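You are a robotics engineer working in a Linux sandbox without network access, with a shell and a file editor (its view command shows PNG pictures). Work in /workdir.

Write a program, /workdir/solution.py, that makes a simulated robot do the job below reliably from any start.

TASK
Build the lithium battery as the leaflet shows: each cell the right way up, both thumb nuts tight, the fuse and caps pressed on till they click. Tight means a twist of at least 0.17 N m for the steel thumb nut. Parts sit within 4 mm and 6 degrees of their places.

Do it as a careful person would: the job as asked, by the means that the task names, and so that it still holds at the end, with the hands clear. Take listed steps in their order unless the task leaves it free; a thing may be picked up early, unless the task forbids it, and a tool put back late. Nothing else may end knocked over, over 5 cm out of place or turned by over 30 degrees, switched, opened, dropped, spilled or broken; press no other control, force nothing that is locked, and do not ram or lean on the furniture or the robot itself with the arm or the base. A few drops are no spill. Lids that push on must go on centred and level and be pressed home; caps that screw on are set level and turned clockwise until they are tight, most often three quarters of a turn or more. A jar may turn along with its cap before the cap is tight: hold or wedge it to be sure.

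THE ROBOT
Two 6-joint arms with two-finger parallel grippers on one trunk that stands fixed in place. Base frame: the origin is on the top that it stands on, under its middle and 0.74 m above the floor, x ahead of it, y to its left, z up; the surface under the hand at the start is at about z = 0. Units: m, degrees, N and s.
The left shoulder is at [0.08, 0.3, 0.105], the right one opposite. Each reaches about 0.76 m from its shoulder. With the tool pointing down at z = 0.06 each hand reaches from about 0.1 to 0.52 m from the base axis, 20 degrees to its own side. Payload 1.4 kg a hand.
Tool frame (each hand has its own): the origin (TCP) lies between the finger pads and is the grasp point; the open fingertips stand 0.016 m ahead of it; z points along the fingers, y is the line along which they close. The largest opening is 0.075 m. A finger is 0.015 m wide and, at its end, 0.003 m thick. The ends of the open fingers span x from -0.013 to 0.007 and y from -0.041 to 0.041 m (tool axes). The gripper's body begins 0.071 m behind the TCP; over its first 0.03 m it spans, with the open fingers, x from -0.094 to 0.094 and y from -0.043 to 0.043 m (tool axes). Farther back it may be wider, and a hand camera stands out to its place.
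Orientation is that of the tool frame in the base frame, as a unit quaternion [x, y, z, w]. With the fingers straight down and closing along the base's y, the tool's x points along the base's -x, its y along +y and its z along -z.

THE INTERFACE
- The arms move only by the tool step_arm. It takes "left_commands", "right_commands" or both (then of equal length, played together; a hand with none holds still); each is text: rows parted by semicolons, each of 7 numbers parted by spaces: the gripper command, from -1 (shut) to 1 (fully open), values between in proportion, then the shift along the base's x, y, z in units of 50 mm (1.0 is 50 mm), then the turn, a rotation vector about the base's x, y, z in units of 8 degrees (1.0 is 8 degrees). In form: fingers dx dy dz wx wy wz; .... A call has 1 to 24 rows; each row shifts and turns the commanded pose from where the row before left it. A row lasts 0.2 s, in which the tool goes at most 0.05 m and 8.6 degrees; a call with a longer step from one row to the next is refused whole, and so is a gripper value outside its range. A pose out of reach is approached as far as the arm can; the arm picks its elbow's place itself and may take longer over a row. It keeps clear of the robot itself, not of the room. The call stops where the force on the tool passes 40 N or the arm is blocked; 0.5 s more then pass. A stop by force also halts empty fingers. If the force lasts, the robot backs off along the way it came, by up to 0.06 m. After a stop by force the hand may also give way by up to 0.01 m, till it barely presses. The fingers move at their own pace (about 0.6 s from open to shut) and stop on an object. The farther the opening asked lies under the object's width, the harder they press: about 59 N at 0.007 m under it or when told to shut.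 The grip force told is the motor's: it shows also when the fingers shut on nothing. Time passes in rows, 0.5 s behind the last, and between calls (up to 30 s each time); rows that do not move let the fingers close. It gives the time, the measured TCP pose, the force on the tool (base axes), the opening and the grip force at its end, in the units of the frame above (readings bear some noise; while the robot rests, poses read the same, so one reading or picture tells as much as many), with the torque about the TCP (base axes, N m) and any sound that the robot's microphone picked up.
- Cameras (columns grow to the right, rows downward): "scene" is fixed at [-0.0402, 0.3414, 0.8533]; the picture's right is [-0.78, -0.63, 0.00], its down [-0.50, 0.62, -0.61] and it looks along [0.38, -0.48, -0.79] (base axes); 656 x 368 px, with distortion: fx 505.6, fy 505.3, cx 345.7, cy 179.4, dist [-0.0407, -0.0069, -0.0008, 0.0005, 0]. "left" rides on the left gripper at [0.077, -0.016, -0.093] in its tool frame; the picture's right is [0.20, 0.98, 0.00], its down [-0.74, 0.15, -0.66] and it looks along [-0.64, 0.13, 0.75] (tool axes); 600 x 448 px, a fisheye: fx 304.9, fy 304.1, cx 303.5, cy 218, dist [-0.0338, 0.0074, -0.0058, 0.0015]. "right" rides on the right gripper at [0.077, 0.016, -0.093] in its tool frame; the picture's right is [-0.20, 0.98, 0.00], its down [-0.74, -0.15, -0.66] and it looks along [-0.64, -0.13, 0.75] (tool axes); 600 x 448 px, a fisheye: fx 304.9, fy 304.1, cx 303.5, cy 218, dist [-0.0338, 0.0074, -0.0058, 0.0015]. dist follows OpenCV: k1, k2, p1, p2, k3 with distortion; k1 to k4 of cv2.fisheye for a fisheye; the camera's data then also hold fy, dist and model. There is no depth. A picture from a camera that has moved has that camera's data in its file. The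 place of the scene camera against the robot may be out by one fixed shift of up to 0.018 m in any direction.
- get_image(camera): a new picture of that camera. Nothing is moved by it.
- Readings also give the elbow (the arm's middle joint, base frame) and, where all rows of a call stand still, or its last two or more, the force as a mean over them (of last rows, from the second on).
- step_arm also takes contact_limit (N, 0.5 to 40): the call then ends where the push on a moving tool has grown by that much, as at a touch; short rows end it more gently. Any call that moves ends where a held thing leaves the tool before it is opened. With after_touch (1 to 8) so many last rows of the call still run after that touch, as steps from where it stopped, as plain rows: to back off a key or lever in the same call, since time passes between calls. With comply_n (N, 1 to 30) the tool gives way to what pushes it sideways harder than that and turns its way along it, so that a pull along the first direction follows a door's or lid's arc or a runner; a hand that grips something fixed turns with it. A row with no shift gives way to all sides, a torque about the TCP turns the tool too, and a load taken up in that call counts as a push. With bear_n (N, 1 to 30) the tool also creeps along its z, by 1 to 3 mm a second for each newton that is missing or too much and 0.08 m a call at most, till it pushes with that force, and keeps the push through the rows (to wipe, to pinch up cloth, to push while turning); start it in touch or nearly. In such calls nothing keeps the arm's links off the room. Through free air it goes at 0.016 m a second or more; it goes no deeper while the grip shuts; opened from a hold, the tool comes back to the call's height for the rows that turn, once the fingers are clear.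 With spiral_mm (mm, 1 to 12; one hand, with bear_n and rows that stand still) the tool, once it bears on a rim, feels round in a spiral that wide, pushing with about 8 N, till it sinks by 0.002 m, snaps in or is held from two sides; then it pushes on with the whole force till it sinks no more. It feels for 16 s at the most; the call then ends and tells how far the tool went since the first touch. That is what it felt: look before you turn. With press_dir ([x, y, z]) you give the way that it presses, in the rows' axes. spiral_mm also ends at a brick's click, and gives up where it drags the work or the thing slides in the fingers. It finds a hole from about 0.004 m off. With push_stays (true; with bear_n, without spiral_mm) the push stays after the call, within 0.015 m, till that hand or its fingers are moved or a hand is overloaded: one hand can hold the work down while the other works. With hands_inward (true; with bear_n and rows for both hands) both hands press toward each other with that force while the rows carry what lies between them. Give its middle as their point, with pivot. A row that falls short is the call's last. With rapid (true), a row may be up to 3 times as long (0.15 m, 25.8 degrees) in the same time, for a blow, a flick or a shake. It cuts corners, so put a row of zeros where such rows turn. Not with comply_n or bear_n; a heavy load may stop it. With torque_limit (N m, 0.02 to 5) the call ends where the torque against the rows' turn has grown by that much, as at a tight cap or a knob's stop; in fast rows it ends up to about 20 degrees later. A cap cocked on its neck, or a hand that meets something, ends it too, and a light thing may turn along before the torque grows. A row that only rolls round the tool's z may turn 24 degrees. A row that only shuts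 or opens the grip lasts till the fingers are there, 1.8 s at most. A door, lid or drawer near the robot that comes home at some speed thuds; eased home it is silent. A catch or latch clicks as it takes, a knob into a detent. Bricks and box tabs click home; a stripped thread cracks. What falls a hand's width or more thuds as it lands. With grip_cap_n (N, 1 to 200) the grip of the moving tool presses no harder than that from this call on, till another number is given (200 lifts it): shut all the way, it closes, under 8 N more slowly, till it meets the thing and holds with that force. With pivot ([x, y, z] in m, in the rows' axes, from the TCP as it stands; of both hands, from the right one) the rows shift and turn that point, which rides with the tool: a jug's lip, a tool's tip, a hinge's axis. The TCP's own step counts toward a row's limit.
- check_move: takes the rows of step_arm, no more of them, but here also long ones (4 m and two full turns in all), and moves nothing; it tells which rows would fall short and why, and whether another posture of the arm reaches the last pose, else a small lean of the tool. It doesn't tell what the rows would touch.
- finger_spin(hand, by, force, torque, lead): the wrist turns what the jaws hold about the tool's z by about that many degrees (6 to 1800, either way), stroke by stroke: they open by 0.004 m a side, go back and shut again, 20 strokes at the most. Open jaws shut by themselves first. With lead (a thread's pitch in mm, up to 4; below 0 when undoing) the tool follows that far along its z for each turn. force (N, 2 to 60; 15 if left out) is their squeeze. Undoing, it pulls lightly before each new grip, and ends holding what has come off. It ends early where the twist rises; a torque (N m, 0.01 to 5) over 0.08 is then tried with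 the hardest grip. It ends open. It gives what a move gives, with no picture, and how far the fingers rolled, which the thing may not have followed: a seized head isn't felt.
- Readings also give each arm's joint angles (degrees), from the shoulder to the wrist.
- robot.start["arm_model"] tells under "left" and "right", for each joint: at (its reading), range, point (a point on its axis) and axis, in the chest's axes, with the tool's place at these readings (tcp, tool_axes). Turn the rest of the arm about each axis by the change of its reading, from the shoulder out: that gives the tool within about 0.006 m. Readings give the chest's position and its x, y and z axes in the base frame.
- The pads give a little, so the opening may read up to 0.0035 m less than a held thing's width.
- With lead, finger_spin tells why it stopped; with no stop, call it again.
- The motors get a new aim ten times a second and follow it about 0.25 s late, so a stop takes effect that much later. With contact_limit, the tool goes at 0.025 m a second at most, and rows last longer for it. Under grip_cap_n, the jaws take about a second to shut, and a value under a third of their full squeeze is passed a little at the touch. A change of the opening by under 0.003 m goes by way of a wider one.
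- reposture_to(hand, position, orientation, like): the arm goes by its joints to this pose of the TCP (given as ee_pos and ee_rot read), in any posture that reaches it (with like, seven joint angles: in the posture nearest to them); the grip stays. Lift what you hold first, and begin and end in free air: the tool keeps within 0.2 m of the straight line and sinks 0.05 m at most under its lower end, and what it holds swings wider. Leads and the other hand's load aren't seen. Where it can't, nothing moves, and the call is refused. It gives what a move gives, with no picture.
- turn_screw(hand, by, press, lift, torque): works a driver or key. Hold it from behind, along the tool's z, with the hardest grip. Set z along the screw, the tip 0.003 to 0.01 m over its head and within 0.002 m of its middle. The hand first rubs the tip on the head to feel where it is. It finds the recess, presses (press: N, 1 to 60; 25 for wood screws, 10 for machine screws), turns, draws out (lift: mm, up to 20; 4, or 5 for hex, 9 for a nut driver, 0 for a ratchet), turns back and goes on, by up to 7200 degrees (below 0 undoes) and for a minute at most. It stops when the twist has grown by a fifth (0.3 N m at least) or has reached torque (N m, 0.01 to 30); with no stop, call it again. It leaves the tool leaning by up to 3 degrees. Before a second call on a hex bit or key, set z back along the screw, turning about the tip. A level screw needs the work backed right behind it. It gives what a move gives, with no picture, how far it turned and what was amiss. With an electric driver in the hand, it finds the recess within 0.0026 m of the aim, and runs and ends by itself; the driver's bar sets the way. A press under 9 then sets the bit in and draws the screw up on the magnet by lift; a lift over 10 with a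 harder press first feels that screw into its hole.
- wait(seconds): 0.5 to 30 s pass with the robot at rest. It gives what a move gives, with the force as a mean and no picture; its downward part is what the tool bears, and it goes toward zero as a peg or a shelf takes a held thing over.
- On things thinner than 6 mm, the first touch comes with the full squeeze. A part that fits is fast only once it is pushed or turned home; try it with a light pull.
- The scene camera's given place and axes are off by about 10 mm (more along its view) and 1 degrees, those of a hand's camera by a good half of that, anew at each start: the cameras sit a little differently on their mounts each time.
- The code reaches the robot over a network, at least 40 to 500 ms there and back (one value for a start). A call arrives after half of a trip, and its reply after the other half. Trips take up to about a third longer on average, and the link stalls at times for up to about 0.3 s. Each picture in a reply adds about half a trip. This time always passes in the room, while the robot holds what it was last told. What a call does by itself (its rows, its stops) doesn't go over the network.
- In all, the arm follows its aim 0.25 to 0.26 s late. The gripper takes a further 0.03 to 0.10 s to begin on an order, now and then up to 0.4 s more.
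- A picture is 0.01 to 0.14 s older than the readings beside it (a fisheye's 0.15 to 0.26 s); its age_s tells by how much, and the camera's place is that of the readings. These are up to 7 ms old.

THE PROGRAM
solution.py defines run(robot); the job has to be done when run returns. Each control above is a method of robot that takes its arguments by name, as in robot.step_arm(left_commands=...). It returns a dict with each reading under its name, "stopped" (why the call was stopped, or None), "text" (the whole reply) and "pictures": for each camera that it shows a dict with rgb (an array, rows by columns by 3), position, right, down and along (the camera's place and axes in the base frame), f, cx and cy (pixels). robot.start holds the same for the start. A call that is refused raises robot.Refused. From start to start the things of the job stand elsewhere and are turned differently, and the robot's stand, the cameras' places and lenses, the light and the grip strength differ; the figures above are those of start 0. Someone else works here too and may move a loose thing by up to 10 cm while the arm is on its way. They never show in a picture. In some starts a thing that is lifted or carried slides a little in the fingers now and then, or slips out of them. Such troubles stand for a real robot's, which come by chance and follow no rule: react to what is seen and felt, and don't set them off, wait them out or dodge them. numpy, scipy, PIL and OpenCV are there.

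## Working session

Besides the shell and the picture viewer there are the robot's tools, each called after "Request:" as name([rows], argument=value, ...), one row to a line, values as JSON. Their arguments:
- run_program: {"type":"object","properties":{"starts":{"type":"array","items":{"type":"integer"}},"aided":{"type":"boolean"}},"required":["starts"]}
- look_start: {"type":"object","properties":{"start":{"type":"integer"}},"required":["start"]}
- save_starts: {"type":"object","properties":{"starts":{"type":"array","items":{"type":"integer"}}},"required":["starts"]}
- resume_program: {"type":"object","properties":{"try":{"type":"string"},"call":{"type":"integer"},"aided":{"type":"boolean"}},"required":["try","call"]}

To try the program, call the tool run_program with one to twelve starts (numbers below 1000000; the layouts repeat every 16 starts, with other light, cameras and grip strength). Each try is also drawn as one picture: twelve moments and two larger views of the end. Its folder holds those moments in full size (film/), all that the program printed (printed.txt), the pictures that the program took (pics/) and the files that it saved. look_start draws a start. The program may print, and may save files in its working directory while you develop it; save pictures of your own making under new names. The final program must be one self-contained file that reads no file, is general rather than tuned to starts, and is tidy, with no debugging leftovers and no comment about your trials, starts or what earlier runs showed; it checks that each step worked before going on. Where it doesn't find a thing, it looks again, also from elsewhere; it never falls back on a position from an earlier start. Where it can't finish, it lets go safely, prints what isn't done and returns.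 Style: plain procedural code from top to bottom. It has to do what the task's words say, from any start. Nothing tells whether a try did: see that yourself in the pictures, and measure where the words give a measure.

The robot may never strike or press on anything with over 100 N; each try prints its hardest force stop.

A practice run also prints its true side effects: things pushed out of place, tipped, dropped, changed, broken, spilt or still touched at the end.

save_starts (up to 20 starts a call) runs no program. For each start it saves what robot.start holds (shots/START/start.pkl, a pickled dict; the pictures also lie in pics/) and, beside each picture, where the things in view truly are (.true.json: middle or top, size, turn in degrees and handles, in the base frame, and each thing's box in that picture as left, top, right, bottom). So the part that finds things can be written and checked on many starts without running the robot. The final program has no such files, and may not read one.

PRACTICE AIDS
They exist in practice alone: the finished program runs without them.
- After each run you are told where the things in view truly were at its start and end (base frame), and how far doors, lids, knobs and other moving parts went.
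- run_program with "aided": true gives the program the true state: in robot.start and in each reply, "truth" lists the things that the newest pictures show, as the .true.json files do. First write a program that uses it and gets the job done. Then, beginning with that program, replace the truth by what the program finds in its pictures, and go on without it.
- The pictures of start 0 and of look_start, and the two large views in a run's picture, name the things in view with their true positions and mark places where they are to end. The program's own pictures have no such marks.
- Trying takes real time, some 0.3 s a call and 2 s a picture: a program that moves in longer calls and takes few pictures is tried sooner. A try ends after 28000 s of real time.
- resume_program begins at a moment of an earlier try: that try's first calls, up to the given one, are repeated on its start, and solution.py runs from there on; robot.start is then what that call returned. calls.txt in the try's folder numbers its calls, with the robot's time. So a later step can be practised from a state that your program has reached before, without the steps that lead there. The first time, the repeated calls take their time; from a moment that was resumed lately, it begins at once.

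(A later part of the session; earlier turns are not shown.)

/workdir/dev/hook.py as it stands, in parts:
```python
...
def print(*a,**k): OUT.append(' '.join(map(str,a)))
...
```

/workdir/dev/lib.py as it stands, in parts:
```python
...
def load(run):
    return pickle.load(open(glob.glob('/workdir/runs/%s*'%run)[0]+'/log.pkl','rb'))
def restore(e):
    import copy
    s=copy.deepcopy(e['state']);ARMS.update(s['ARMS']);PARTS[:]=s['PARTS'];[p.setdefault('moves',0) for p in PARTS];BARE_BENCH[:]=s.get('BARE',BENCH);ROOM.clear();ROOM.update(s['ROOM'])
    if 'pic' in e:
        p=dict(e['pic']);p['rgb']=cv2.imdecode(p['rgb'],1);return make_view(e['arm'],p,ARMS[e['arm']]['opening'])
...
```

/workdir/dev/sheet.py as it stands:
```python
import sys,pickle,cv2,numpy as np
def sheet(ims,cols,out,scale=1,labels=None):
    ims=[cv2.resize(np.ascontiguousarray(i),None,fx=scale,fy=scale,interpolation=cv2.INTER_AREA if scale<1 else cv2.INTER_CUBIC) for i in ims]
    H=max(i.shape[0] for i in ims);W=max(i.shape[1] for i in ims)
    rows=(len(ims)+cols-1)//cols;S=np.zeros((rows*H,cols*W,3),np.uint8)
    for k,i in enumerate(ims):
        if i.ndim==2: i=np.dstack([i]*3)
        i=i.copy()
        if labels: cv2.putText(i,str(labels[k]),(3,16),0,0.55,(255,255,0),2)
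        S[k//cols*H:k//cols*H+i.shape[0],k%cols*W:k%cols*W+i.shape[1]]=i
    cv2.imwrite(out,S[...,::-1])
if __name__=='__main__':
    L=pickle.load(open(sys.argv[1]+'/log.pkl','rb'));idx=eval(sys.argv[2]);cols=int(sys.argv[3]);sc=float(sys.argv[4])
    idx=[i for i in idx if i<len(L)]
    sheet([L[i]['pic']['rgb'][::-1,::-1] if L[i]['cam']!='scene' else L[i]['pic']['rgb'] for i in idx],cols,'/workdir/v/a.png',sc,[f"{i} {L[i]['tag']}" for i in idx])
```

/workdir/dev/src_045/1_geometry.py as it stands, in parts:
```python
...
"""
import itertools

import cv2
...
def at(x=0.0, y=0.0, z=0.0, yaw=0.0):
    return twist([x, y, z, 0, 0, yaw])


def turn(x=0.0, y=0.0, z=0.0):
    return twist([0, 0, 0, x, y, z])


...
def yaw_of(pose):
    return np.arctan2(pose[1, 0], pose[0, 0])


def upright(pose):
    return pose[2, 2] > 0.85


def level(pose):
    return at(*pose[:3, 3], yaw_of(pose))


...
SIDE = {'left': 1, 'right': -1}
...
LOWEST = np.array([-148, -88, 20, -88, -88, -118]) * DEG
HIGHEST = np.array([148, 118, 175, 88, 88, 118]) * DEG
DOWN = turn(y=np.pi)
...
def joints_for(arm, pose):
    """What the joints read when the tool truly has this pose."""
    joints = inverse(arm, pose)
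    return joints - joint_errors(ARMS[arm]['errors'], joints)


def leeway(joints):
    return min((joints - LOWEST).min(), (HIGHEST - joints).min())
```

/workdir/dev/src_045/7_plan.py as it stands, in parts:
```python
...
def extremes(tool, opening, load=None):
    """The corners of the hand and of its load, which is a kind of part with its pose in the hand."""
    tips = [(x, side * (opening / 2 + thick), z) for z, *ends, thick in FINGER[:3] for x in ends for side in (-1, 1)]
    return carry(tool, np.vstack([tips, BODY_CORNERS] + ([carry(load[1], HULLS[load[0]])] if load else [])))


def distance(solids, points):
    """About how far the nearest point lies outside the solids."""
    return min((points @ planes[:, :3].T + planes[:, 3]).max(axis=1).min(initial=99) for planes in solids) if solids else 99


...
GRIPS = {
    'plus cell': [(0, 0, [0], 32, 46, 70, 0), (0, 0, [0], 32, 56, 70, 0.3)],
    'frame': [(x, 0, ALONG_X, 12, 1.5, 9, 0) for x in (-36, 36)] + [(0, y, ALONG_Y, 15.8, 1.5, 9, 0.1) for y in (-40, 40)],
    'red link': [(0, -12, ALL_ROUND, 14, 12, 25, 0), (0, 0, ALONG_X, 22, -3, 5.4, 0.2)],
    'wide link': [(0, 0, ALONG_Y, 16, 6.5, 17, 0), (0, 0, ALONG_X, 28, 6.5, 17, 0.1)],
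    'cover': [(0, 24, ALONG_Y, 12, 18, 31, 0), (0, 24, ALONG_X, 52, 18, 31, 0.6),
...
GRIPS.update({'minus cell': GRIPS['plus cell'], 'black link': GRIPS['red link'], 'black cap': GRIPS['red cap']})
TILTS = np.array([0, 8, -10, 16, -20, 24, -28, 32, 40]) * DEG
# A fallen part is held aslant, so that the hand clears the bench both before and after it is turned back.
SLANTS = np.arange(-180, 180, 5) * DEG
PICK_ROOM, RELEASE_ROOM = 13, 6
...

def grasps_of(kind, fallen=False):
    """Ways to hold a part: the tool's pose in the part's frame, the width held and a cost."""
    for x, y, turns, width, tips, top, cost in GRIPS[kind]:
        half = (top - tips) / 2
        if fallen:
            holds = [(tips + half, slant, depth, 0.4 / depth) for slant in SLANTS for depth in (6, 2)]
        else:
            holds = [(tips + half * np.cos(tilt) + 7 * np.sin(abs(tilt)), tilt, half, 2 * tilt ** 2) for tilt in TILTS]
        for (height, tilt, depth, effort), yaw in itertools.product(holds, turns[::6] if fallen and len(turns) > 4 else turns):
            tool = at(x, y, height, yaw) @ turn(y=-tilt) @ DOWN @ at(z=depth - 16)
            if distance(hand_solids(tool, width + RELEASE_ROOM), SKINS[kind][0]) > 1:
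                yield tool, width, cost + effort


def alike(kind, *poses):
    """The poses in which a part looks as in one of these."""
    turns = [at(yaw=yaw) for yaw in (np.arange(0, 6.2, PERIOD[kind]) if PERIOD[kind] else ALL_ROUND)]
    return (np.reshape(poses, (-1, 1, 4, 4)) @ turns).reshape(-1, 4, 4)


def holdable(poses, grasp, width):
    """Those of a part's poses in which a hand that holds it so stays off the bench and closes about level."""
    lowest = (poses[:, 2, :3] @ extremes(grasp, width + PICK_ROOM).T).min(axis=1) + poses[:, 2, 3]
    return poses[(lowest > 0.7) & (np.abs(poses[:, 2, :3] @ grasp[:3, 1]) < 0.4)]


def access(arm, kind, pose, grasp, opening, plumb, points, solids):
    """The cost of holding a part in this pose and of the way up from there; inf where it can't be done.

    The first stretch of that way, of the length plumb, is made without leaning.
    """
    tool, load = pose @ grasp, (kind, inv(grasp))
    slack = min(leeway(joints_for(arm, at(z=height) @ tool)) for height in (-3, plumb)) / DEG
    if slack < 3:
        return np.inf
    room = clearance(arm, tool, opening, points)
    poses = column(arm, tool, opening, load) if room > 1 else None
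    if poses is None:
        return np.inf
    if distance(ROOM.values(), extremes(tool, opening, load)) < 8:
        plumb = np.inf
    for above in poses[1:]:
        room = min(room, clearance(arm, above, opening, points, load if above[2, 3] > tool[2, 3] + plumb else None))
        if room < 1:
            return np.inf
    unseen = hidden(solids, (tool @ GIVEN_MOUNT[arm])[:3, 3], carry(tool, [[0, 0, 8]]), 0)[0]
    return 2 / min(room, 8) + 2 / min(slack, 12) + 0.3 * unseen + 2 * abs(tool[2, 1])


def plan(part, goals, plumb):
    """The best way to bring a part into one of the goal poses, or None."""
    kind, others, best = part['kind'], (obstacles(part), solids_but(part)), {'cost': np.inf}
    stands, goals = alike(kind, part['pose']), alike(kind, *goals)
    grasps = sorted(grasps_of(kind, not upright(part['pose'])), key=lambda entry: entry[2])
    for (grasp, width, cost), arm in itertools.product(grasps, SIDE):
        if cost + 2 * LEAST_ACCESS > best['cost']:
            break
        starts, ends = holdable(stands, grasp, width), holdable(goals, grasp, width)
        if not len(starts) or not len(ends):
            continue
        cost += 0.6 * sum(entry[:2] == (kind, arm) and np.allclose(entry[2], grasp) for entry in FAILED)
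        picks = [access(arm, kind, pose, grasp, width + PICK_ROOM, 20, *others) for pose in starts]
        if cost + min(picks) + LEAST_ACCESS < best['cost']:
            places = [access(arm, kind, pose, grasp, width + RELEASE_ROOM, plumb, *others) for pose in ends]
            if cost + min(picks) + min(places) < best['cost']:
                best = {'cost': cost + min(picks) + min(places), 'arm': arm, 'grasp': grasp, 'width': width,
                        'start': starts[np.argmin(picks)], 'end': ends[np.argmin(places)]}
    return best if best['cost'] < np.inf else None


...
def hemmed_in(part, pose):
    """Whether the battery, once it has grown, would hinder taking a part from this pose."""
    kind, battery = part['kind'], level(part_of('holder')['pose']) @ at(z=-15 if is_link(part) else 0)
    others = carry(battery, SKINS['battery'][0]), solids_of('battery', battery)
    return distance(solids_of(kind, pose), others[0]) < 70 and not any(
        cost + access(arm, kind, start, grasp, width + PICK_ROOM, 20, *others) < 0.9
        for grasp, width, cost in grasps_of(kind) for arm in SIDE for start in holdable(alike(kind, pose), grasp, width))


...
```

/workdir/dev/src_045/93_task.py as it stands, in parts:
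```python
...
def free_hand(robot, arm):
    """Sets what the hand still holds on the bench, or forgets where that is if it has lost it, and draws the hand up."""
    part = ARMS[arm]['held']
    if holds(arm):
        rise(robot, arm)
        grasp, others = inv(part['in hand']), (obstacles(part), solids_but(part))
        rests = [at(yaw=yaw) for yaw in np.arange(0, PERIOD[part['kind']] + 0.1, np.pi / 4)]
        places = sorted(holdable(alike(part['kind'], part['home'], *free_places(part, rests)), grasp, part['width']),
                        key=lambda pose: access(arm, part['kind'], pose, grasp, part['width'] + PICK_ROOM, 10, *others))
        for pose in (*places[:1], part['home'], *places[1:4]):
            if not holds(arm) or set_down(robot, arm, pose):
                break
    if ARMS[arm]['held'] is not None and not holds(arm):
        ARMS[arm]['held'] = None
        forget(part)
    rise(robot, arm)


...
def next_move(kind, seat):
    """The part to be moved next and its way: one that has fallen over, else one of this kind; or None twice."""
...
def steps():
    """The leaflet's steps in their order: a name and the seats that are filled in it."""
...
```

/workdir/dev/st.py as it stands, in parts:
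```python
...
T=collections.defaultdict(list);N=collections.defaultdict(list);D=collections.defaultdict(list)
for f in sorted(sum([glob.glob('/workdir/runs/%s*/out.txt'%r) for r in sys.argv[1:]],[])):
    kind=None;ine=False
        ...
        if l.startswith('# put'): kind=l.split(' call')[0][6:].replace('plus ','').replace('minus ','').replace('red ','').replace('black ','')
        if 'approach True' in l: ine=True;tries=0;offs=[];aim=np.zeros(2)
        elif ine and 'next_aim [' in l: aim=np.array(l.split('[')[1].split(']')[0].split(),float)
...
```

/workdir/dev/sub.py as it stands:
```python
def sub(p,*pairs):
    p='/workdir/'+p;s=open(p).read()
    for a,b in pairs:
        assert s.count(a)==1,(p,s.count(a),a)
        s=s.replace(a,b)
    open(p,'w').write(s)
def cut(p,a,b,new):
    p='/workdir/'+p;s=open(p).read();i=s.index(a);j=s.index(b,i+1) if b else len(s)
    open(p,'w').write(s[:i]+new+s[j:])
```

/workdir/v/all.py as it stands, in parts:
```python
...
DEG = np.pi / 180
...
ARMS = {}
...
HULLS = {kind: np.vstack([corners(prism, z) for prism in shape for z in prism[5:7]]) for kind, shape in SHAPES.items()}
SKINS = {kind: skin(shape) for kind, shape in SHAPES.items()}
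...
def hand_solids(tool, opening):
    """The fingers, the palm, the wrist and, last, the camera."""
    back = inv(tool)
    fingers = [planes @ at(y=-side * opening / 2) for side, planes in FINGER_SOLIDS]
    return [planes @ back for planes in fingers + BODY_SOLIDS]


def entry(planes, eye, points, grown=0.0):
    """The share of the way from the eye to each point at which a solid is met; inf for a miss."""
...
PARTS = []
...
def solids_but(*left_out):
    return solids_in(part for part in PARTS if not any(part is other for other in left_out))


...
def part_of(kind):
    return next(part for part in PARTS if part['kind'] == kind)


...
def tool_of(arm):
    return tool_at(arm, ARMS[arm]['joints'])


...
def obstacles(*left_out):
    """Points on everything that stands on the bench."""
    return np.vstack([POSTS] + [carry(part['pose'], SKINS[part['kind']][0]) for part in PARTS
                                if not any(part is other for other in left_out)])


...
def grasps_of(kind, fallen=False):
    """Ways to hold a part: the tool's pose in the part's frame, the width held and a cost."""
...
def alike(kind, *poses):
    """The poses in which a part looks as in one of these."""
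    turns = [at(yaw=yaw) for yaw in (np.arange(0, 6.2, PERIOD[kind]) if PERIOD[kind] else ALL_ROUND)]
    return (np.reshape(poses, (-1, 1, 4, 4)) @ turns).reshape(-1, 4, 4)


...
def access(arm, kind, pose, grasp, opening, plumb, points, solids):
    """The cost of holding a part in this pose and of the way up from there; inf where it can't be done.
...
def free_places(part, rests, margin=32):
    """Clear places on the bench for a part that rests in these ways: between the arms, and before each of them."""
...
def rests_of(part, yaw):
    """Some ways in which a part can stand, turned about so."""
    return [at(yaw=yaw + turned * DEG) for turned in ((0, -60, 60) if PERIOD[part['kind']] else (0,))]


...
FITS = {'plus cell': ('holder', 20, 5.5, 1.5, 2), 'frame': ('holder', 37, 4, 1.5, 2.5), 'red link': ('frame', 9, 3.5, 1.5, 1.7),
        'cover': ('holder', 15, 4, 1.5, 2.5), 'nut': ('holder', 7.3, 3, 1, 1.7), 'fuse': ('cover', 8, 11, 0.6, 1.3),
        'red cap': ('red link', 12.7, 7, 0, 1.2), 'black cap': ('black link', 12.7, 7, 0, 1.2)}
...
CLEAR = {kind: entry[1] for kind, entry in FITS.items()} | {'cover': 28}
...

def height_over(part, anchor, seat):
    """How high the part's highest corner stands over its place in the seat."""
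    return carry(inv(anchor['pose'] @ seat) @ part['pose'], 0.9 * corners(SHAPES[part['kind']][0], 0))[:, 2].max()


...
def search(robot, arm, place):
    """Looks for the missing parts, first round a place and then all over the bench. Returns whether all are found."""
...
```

View /workdir/v/a.png

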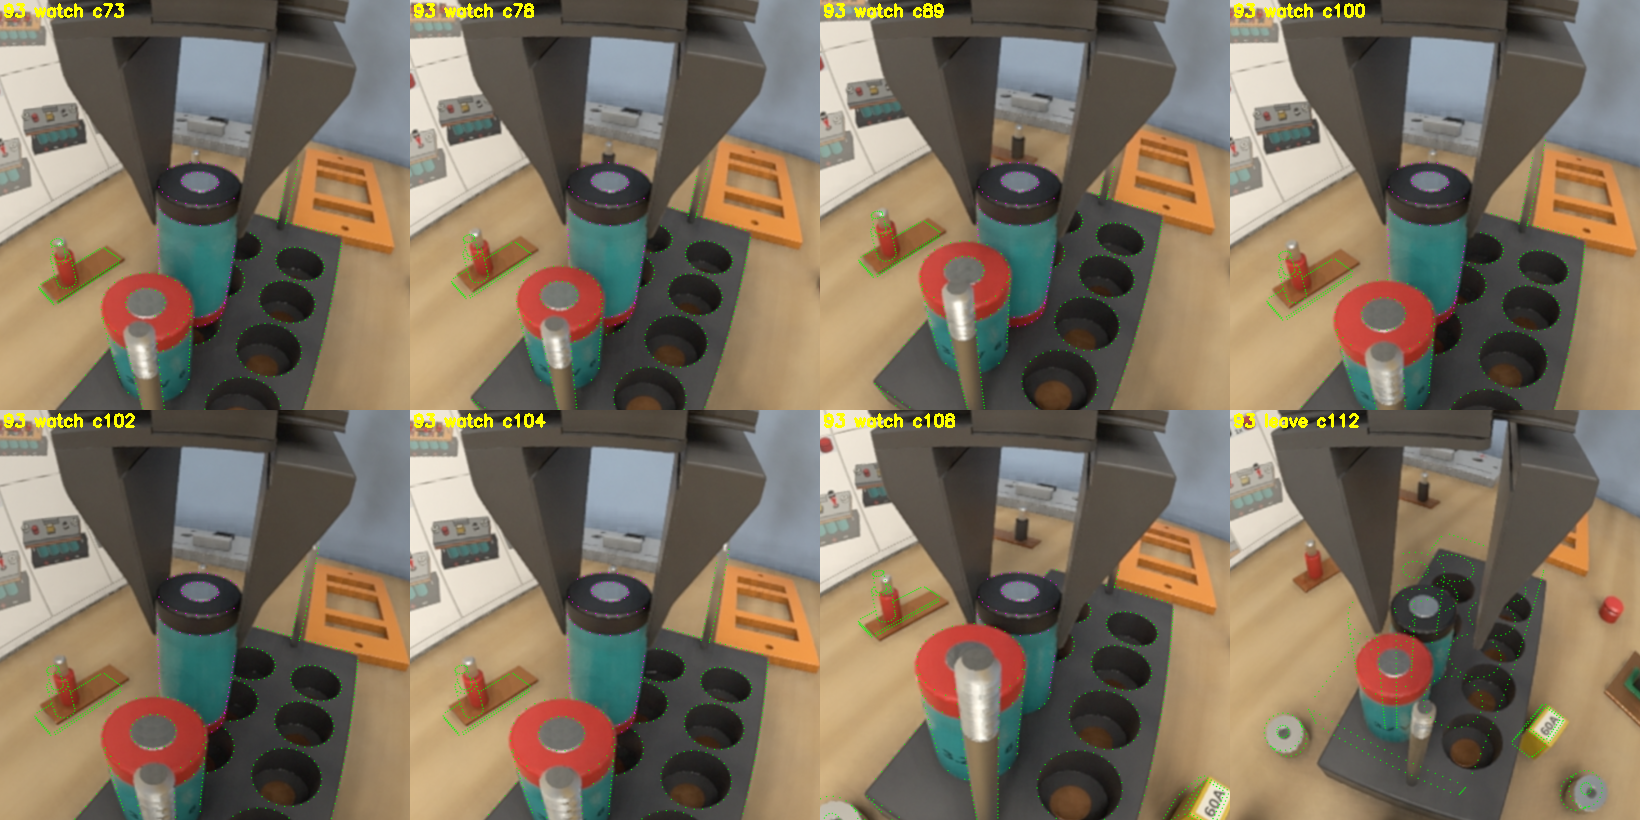

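```bash
cd /workdir; export OMP_NUM_THREADS=1; cat > dev/jj.py <<'E'
exec(open('/workdir/dev/lib.py').read())
np.set_printoptions(precision=1)
for e in load(sys.argv[1]):
    s=e['state']
    if 'pic' in e and int(sys.argv[2])<=s['calls']<=int(sys.argv[3]):
        restore({'state':s});a=ARMS[e['arm']];print(s['calls'],e['tag'],a['joints']/DEG,(a['aim']-a['joints'])/DEG,tool_of(e['arm'])[:3,3],PARTS[0]['pose'][:3,3])
print(a['errors']/DEG)
E
python3 dev/jj.py 045_start93 70 113; sed -n 74,82p runs/045_start93/calls.txt | cut -c1-420
```

```text
71 watch [-53.1  41.   30.7  74.7   5.7  17.5] [-0.2  0.4 -0.4 -0.3  0.3  0.3] [369.4 -82.6 199.7] [ 350.6 -105.3    0.6]
73 watch [-52.7  48.5  38.5  70.4   7.3  18.6] [ 0.2  0.4  0.4 -0.3  0.3  0.3] [372.7 -86.7 102.2] [ 352.1 -107.1    2.7]
76 watch [-52.6  54.1  32.5  74.2   7.   18.1] [0. 0. 0. 0. 0. 0.] [373.6 -86.5  80.9] [ 352.7 -106.     1. ]
78 watch [-52.6  54.3  26.2  78.9   7.1  18.1] [0. 0. 0. 0. 0. 0.] [372.3 -85.2 106.5] [ 351.5 -107.4    2.3]
80 watch [-52.6  56.6  24.1  78.7   7.1  18.2] [0. 0. 0. 0. 0. 0.] [376.7 -89.7  97.3] [ 353.  -108.9    2.9]
82 watch [-52.8  56.9  24.2  78.9   6.8  18.2] [0. 0. 0. 0. 0. 0.] [375.1 -89.8  94.5] [ 353.9 -109.6    2.8]
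84 watch [-52.7  56.7  25.2  77.6   7.2  18.5] [ 0.   1.5  1.6  0.9 -0.2 -0.2] [377.  -91.6  92.1] [ 353.8 -109.3    2.9]
87 watch [-52.7  55.7  26.5  79.5   7.3  18.5] [0. 0. 0. 0. 0. 0.] [369.3 -83.1  93.6] [ 353.1 -108.4    1.1]
89 watch [-52.6  53.5  30.8  77.    7.1  17.9] [0. 0. 0. 0. 0. 0.] [369.5 -81.8  93.5] [ 352.8 -107.7    2.8]
91 watch [-52.7  54.7  28.5  77.1   7.2  18.2] [0. 0. 0. 0. 0. 0.] [372.4 -86.9  94. ] [ 352.4 -106.5    1.6]
93 watch [-52.5  53.7  32.3  74.4   6.9  18.1] [0. 0. 0. 0. 0. 0.] [374.4 -85.7  85.5] [ 352.4 -107.3    2.3]
95 watch [-52.6  52.3  33.5  75.2   7.2  18.1] [-0.1  2.1  0.6 -0.3 -0.3  0. ] [369.6 -81.5  91.6] [ 352.3 -107.     2.4]
98 watch [-52.6  55.3  28.1  76.9   7.   17.9] [0. 0. 0. 0. 0. 0.] [374.7 -87.2  90.6] [ 352.1 -105.6    0.9]
100 watch [-52.6  57.7  21.5  77.8   6.9  18.3] [0. 0. 0. 0. 0. 0.] [383.7 -97.1 100.4] [ 353.4 -107.4    2.9]
102 watch [-52.4  58.2  20.3  77.5   7.3  18.5] [0. 0. 0. 0. 0. 0.] [ 386.8 -100.   101.3] [ 355.  -110.5    4.5]
104 watch [-52.5  59.5  18.   78.9   7.4  18.4] [0. 0. 0. 0. 0. 0.] [ 386.  -100.5  100.1] [ 354.3 -109.7    5.2]
106 watch [-52.6  58.4  25.9  81.2   7.2  18.4] [  0.1   6.1 -11.6   4.9  -0.1   0. ] [365.6 -77.6  74.1] [ 353.6 -109.2    4.7]
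108 watch [-52.7  45.2  51.2  66.7   7.1  17.4] [-0.   1.5  0.1 -2.3 -0.4 -0.5] [355.4 -66.1  71. ] [340.7 -94.4   1.9]
112 leave [-52.6  45.5  44.4  84.4   7.   18.2] [ 0.   0.4 -0.4  0.3  0.   0. ] [323.7 -25.6 100.6] [332.7 -85.8  -0.2]
[ 2.1 -0.1  0.6  3.5 -0.8  1.2  0.8 -0.1]
74 194.8 s step_arm
75 197.2 s step_arm
76 197.7 s get_image
77 200.3 s step_arm
78 200.9 s get_image
79 203.6 s step_arm
80 204.0 s get_image
81 206.8 s step_arm
82 207.3 s get_image
```

```bash
cd /workdir; export OMP_NUM_THREADS=1; cat > dev/j3.py <<'E'
exec(open('/workdir/dev/lib.py').read())
import re
R=[];PK=[]
for r in glob.glob('/workdir/runs/04[15]*'):
    L=pickle.load(open(r+'/log.pkl','rb'));J={e['state']['calls']:e['state']['ARMS'][e['arm']]['joints']/DEG for e in L if 'pic' in e}
    kind=None;on=False;seq=[]
    for l in open(r+'/out.txt'):
        if l.startswith('# put'): kind=l[6:l.index(' call')]
        if 'approach True' in l: on=True;seq=[];c0=int(l.split('@')[1])
        if on and l.strip().startswith('off'):
            v=np.array(re.search(r'\[(.*?)\]',l).group(1).split(),float);seq.append((v,int(l.split('@')[1])))
        if on and 'height_over' in l:
            on=False
            if len(seq)>1:
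                j=J[seq[0][1]];m=[norm(v[:3]-[0,0,FITS[kind][1]+3]) for v,c in seq[:-1]]
                R.append((min(J[c][2] for v,c in seq),max(J[c][3] for v,c in seq),len(m),m[0],m[-1],max(m)))
R=np.array(R)
for a,b in ((0,28),(28,33),(33,38),(38,44),(44,52),(52,65),(65,90),(90,180)):
    s=R[(R[:,0]>=a)&(R[:,0]<b)]
    if len(s): print(a,b,len(s),s[:,2:].mean(0),s[:,2:].max(0))
for a,b in ((0,70),(70,78),(78,82),(82,85),(85,99)):
    s=R[(R[:,1]>=a)&(R[:,1]<b)&(R[:,0]>44)]
    if len(s): print('j4',a,b,len(s),s[:,2:].mean(0),s[:,2:].max(0))
E
python3 dev/j3.py
```

```text
0 28 2 [ 4.   12.92  2.13 12.92] [ 4.   15.34  2.39 15.34]
33 38 1 [4.   3.7  1.47 4.59] [4.   3.7  1.47 4.59]
38 44 4 [2.5  3.87 1.4  3.87] [4.   7.04 2.74 7.04]
44 52 13 [3.   3.72 1.99 4.34] [4.   7.92 3.4  7.92]
52 65 28 [3.07 3.05 1.72 3.39] [4.   7.41 4.63 7.41]
65 90 125 [2.21 1.83 1.39 2.01] [4.   5.4  4.69 5.4 ]
90 180 224 [2.03 1.73 1.36 1.83] [4.   5.07 4.06 5.07]
j4 0 70 146 [2.03 1.87 1.4  1.98] [4.   7.92 4.06 7.92]
j4 70 78 221 [2.3  1.95 1.44 2.15] [4.   5.4  4.69 6.2 ]
j4 78 82 20 [2.   1.69 1.23 1.85] [4.   3.6  3.4  4.91]
j4 82 85 3 [3.67 3.93 2.1  4.54] [4.   7.24 3.66 7.24]
```

```bash
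cd /workdir; export OMP_NUM_THREADS=1; python3 - <<'E'
exec(open('/workdir/dev/sub.py').read())
sub('src/1_geometry.py',('''def leeway(joints):
    return min((joints - LOWEST).min(), (HIGHEST - joints).min())
''','''def leeway(joints):
    """How far the joints are from their limits; a nearly stretched elbow has little reach left to give and counts less."""
    bend = joints[2] - LOWEST[2]
    return min((joints - LOWEST).min(), (HIGHEST - joints).min(), bend * abs(bend) / (70 * DEG))
'''))
E
cat > dev/pl4.py <<'E'
exec(open('/workdir/dev/lib.py').read())
L=load(sys.argv[1]);e=min(L,key=lambda e:abs(e['state']['calls']-int(sys.argv[2])));restore({'state':e['state']});kind=sys.argv[3];seat=at(z=76) if kind=='frame' else at(z=85)
p=part_of(kind);anchor=part_of('holder');goal = at(*anchor['pose'][:2, 3], anchor['seat'][2, 3], yaw_of(anchor['pose'])) @ seat;plumb=CLEAR[kind]+8
pts=obstacles(p);so=solids_but(p)
for g,w,c in grasps_of(kind):
  for arm in SIDE:
    a=[access(arm,kind,q,g,w+13,20,pts,so) for q in alike(kind,p['pose'])];b=[access(arm,kind,q,g,w+6,plumb,pts,so) for q in alike(kind,goal)]
    sl=[min(leeway(joints_for(arm, at(z=h) @ q@g)) for h in (-3, plumb)) / DEG for q in alike(kind,goal)]
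    if min(b)<9 or max(sl)>0: print(arm,g[:3,3].round(),round(yaw_of(g)/DEG),round(np.arcsin(g[2,0])/DEG),np.round(a,2),np.round(b,2),np.round(sl))
print([q[:2,3] for q in free_places(p,rests_of(p,yaw_of(goal)))])
E
python3 dev/pl4.py 045_start96 303 frame
```

```text
right [-36.   0.  18.] 90 0 [0.42  inf] [inf inf] [-20.   1.]
right [-36.  -2.  18.] -90 -8 [ inf 0.42] [1.12  inf] [  5. -33.]
right [-36.   2.  18.] 90 -8 [0.42  inf] [ inf 0.93] [-23.  10.]
right [-36.  -3.  19.] -90 -16 [ inf 0.42] [0.8 inf] [ 15. -35.]
right [-36.   3.  19.] 90 -16 [inf inf] [ inf 0.79] [-26.  19.]
left [-36.  -4.  19.] 90 20 [inf inf] [inf inf] [  1. -26.]
left [-36.  -5.  19.] -90 -24 [inf inf] [0.85  inf] [  9. -31.]
right [-36.  -5.  19.] -90 -24 [ inf 0.42] [0.79  inf] [ 24. -38.]
right [-36.   5.  19.] 90 -24 [inf inf] [ inf 0.79] [-30.  28.]
left [-36.   6.  19.] -90 28 [inf inf] [inf inf] [-33.   6.]
left [-36.  -6.  19.] 90 28 [inf inf] [inf inf] [  2. -30.]
left [-36.  -6.  19.] -90 -32 [inf inf] [0.77  inf] [ 19. -36.]
right [-36.  -6.  19.] -90 -32 [ inf 0.42] [0.77  inf] [ 33. -41.]
right [-36.   6.  19.] 90 -32 [inf inf] [ inf 0.76] [-49.  37.]
left [-36.  -8.  18.] -90 -40 [inf inf] [0.63  inf] [ 28. -41.]
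right [-36.  -8.  18.] -90 -40 [ inf 0.42] [0.63  inf] [ 42. -49.]
left [-36.   8.  18.] 90 -40 [inf inf] [inf inf] [-46.   2.]
right [-36.   8.  18.] 90 -40 [inf inf] [ inf 0.62] [-54.  46.]
right [36. -0. 18.] -90 0 [ inf 0.42] [inf inf] [  1. -20.]
right [36. -2. 18.] -90 -8 [ inf 0.42] [0.93  inf] [ 10. -23.]
right [36.  2. 18.] 90 -8 [0.42  inf] [ inf 1.12] [-33.   5.]
right [36. -3. 19.] -90 -16 [inf inf] [0.79  inf] [ 19. -26.]
right [36.  3. 19.] 90 -16 [0.42  inf] [inf 0.8] [-35.  15.]
left [36.  4. 19.] -90 20 [inf inf] [inf inf] [-26.   1.]
right [36. -5. 19.] -90 -24 [inf inf] [0.79  inf] [ 28. -30.]
left [36.  5. 19.] 90 -24 [inf inf] [ inf 0.85] [-31.   9.]
right [36.  5. 19.] 90 -24 [0.42  inf] [ inf 0.79] [-38.  24.]
left [36.  6. 19.] -90 28 [inf inf] [inf inf] [-30.   2.]
left [36. -6. 19.] 90 28 [inf inf] [inf inf] [  6. -33.]
right [36. -6. 19.] -90 -32 [inf inf] [0.76  inf] [ 37. -49.]
left [36.  6. 19.] 90 -32 [inf inf] [ inf 0.77] [-36.  19.]
right [36.  6. 19.] 90 -32 [0.42  inf] [ inf 0.77] [-41.  33.]
left [36. -8. 18.] -90 -40 [inf inf] [inf inf] [  2. -46.]
right [36. -8. 18.] -90 -40 [inf inf] [0.62  inf] [ 46. -54.]
left [36.  8. 18.] 90 -40 [inf inf] [ inf 0.63] [-41.  28.]
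right [36.  8. 18.] 90 -40 [0.42  inf] [ inf 0.63] [-49.  42.]
right [  0. -40.  18.] 0 0 [0.43  inf] [1.26  inf] [4. 2.]
right [ -2. -40.  18.] 180 -8 [ inf 0.62] [inf inf] [-6.  2.]
right [  2. -40.  18.] 0 -8 [0.43  inf] [0.99  inf] [ 9. -5.]
right [  2. -40.  18.] 180 10 [inf inf] [inf inf] [  2. -16.]
right [ -2. -40.  18.] 0 10 [0.43  inf] [ inf 0.83] [-4.  8.]
right [ -3. -40.  19.] 180 -16 [inf inf] [ inf 1.01] [-11.   8.]
right [  3. -40.  19.] 0 -16 [0.43  inf] [0.97  inf] [ 15. -13.]
right [  4. -40.  19.] 180 20 [0.6 inf] [1.03  inf] [  7. -32.]
right [ -4. -40.  19.] 0 20 [0.43  inf] [inf 0.8] [-13.  11.]
left [ -5. -40.  19.] 180 -24 [inf inf] [0.98  inf] [ 17. -35.]
right [ -5. -40.  19.] 180 -24 [inf inf] [ inf 0.87] [-16.  13.]
right [  5. -40.  19.] 0 -24 [0.43  inf] [1.02  inf] [ 20. -23.]
right [  6. -40.  19.] 180 28 [0.58  inf] [0.84  inf] [ 10. -36.]
right [ -6. -40.  19.] 0 28 [inf inf] [ inf 0.72] [-20.  14.]
left [ -6. -40.  19.] 180 -32 [inf inf] [1.07  inf] [ 30. -41.]
right [ -6. -40.  19.] 180 -32 [inf inf] [ inf 0.88] [-23.  18.]
left [  6. -40.  19.] 0 -32 [inf inf] [ inf 1.13] [-44.   6.]
right [  6. -40.  19.] 0 -32 [0.43  inf] [0.98  inf] [ 25. -37.]
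left [ -8. -40.  18.] 180 -40 [inf inf] [0.92  inf] [ 43. -46.]
right [ -8. -40.  18.] 180 -40 [inf inf] [ inf 0.96] [-31.  23.]
left [  8. -40.  18.] 0 -40 [inf inf] [ inf 0.88] [-50.  22.]
right [  8. -40.  18.] 0 -40 [0.43  inf] [1.08  inf] [ 30. -47.]
right [-0. 40. 18.] 180 0 [ inf 0.43] [ inf 1.26] [2. 4.]
right [-2. 40. 18.] 180 -8 [ inf 0.43] [ inf 0.99] [-5.  9.]
right [ 2. 40. 18.] 0 -8 [0.62  inf] [inf inf] [ 2. -6.]
right [ 2. 40. 18.] 180 10 [ inf 0.43] [0.83  inf] [ 8. -4.]
right [-2. 40. 18.] 0 10 [inf inf] [inf inf] [-16.   2.]
right [-3. 40. 19.] 180 -16 [ inf 0.43] [ inf 0.97] [-13.  15.]
right [ 3. 40. 19.] 0 -16 [inf inf] [1.01  inf] [  8. -11.]
right [ 4. 40. 19.] 180 20 [ inf 0.43] [0.8 inf] [ 11. -13.]
right [-4. 40. 19.] 0 20 [inf 0.6] [ inf 1.03] [-32.   7.]
right [-5. 40. 19.] 180 -24 [ inf 0.43] [ inf 1.02] [-23.  20.]
left [ 5. 40. 19.] 0 -24 [inf inf] [ inf 0.98] [-35.  17.]
right [ 5. 40. 19.] 0 -24 [inf inf] [0.87  inf] [ 13. -16.]
right [ 6. 40. 19.] 180 28 [inf inf] [0.72  inf] [ 14. -20.]
right [-6. 40. 19.] 0 28 [ inf 0.58] [ inf 0.84] [-36.  10.]
left [-6. 40. 19.] 180 -32 [inf inf] [1.13  inf] [  6. -44.]
right [-6. 40. 19.] 180 -32 [ inf 0.43] [ inf 0.98] [-37.  25.]
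left [ 6. 40. 19.] 0 -32 [inf inf] [ inf 1.07] [-41.  30.]
right [ 6. 40. 19.] 0 -32 [inf inf] [0.88  inf] [ 18. -23.]
left [-8. 40. 18.] 180 -40 [inf inf] [0.88  inf] [ 22. -50.]
right [-8. 40. 18.] 180 -40 [ inf 0.43] [ inf 1.08] [-47.  30.]
left [ 8. 40. 18.] 0 -40 [inf inf] [ inf 0.92] [-46.  43.]
right [ 8. 40. 18.] 0 -40 [inf inf] [0.96  inf] [ 23. -31.]
[array([320., 120.])]
```

```bash
cd /workdir; export OMP_NUM_THREADS=1; grep -n "holdable\|grasps_of" src/*.py; python3 - <<'E'
exec(open('/workdir/dev/sub.py').read())
cut('src/7_plan.py','def grasps_of(','def alike(','''@functools.cache
def grasps_of(kind, fallen=False):
    """Ways to hold a part, the best first: the tool's pose in the part's frame, the width held and a cost."""
    grasps = []
    for x, y, turns, width, tips, top, cost in GRIPS[kind]:
        half = (top - tips) / 2
        if fallen:
            stances = [(tips + half, slant, depth, 0.4 / depth) for slant in SLANTS for depth in (6, 2)]
        else:
            stances = [(tips + half * np.cos(tilt) + 7 * np.sin(abs(tilt)), tilt, half, 2 * tilt ** 2) for tilt in TILTS]
        for (height, tilt, depth, effort), yaw in itertools.product(stances, turns):
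            tool = at(x, y, height, yaw) @ turn(y=-tilt) @ DOWN @ at(z=depth - 16)
            if distance(hand_solids(tool, width + RELEASE_ROOM), SKINS[kind][0]) > 1:
                grasps.append((tool, width, cost + effort))
    return sorted(grasps, key=lambda entry: entry[2])


''')
cut('src/7_plan.py','def holdable(','def access(','''def holdable(kind, poses, grasp, width):
    """Those of a part's poses in which a hand that holds it so stays off the bench and closes about level."""
    hand, own = ((poses[:, 2, :3] @ points.T).min(axis=1) for points in (extremes(grasp, width + PICK_ROOM), HULLS[kind]))
    return poses[((hand > own + 0.7) | (hand + poses[:, 2, 3] > 10)) & (np.abs(poses[:, 2, :3] @ grasp[:3, 1]) < 0.55)]


''')
sub('src/7_plan.py',("""    grasps = sorted(grasps_of(kind, not upright(part['pose'])), key=lambda entry: entry[2])
    for (grasp, width, cost), arm in itertools.product(grasps, SIDE):""","""    for (grasp, width, cost), arm in itertools.product(grasps_of(kind, not upright(part['pose'])), SIDE):"""),
("holdable(stands, grasp, width), holdable(goals, grasp, width)","holdable(kind, stands, grasp, width), holdable(kind, goals, grasp, width)"),
("holdable(alike(kind, pose), grasp, width)","holdable(kind, alike(kind, pose), grasp, width)"),
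("[0, 8, -10, 16, -20, 24, -28, 32, 40]","[0, 8, -10, 16, -20, 24, -28, 32, -38, 40, -48, 50, -60]"))
sub('src/93_task.py',("holdable(alike(part['kind'], part['home']","holdable(part['kind'], alike(part['kind'], part['home']"))
sub('src/1_geometry.py',("import itertools\n","import functools\nimport itertools\n"))
E
cat > dev/pl5.py <<'E'
exec(open('/workdir/dev/lib.py').read())
def tag(w): return w and '%s%.2f/%d %s lean%.0f'%(w['arm'][0],w['cost'],round(np.arcsin(w['grasp'][2,0])/DEG),'seat' if 'seat' in w else w['end'][:2,3].round(),np.arccos(np.clip(w['end'][2,2],-1,1))/DEG)
for a in sys.argv[1:]:
    r,c,kind=a.split(':');L=load(r);e=min(L,key=lambda e:abs(e['state']['calls']-int(c)));restore({'state':e['state']})
    seat=next(s for n,S in steps() for k,s in S if k==kind);t=time.time();p,w=next_move(kind,seat);print(a,p and p['kind'],tag(w),'t%.0f'%(time.time()-t),part_of(kind)['pose'][2,3])
E
python3 dev/pl5.py 045_start93:927:fuse 045_start96:303:frame & python3 dev/pl5.py "045_start100:385:red link" "045_start93:466:frame"; wait
```

```text
src/7_plan.py:139:def grasps_of(kind, fallen=False):
src/7_plan.py:159:def holdable(poses, grasp, width):
src/7_plan.py:192:    grasps = sorted(grasps_of(kind, not upright(part['pose'])), key=lambda entry: entry[2])
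src/7_plan.py:196:        starts, ends = holdable(stands, grasp, width), holdable(goals, grasp, width)
src/7_plan.py:264:        for grasp, width, cost in grasps_of(kind) for arm in SIDE for start in holdable(alike(kind, pose), grasp, width))
src/92_nuts.py:21:    for (grasp, _, cost), arm in itertools.product(grasps_of('nut'), SIDE):
src/93_task.py:43:        places = sorted(holdable(alike(part['kind'], part['home'], *free_places(part, rests)), grasp, part['width']),
045_start93:927:fuse None None t9 0.0
045_start96:303:frame frame r1.38/-16 seat lean0 t1 -1.5810966647473723
045_start100:385:red link None None t11 5.757034586244094
045_start93:466:frame frame r2.06/-32 seat lean0 t14 -0.5688057245219862
```

```bash
cd /workdir; ls; ls src dev; wc -l src/*.py
```

```text
dev
pics
runs
shots
solution.py
src
start0
v
dev:
base.py
dims.py
e1.py
e10.py
e11.py
e12.py
e13.py
e2.py
e3.py
e4.py
e5.py
e6.py
e7.py
e8.py
e9.py
f1.py
f2.py
fit0.py
full.py
hook.py
hp.py
j3.py
jj.py
kin.py
lg.sh
lib.py
map.py
mk.py
moved.py
multi.py
pl.py
pl2.py
pl3.py
pl4.py
pl5.py
redo.py
sheet.py
sl.py
sl2.py
src_039
src_041
src_045
st.py
sub.py
sv.py
sv2.py
sv3.py
sv4.py
t1.py
t10.py
t11.py
t2.py
t3.py
t4.py
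t5.py
t6.py
t7.py
t8.py
t9.py
vw.py
x0.py
z1.py
z2.py

src:
1_geometry.py
2_shapes.py
3_vision.py
4_calib.py
5_find.py
6_motion.py
7_plan.py
8_survey.py
90_track.py
91_handle.py
92_nuts.py
93_task.py
   134 src/1_geometry.py
   231 src/2_shapes.py
   242 src/3_vision.py
    64 src/4_calib.py
   206 src/5_find.py
   139 src/6_motion.py
   277 src/7_plan.py
   120 src/8_survey.py
   189 src/90_track.py
   268 src/91_handle.py
   120 src/92_nuts.py
   220 src/93_task.py
  2210 total
```

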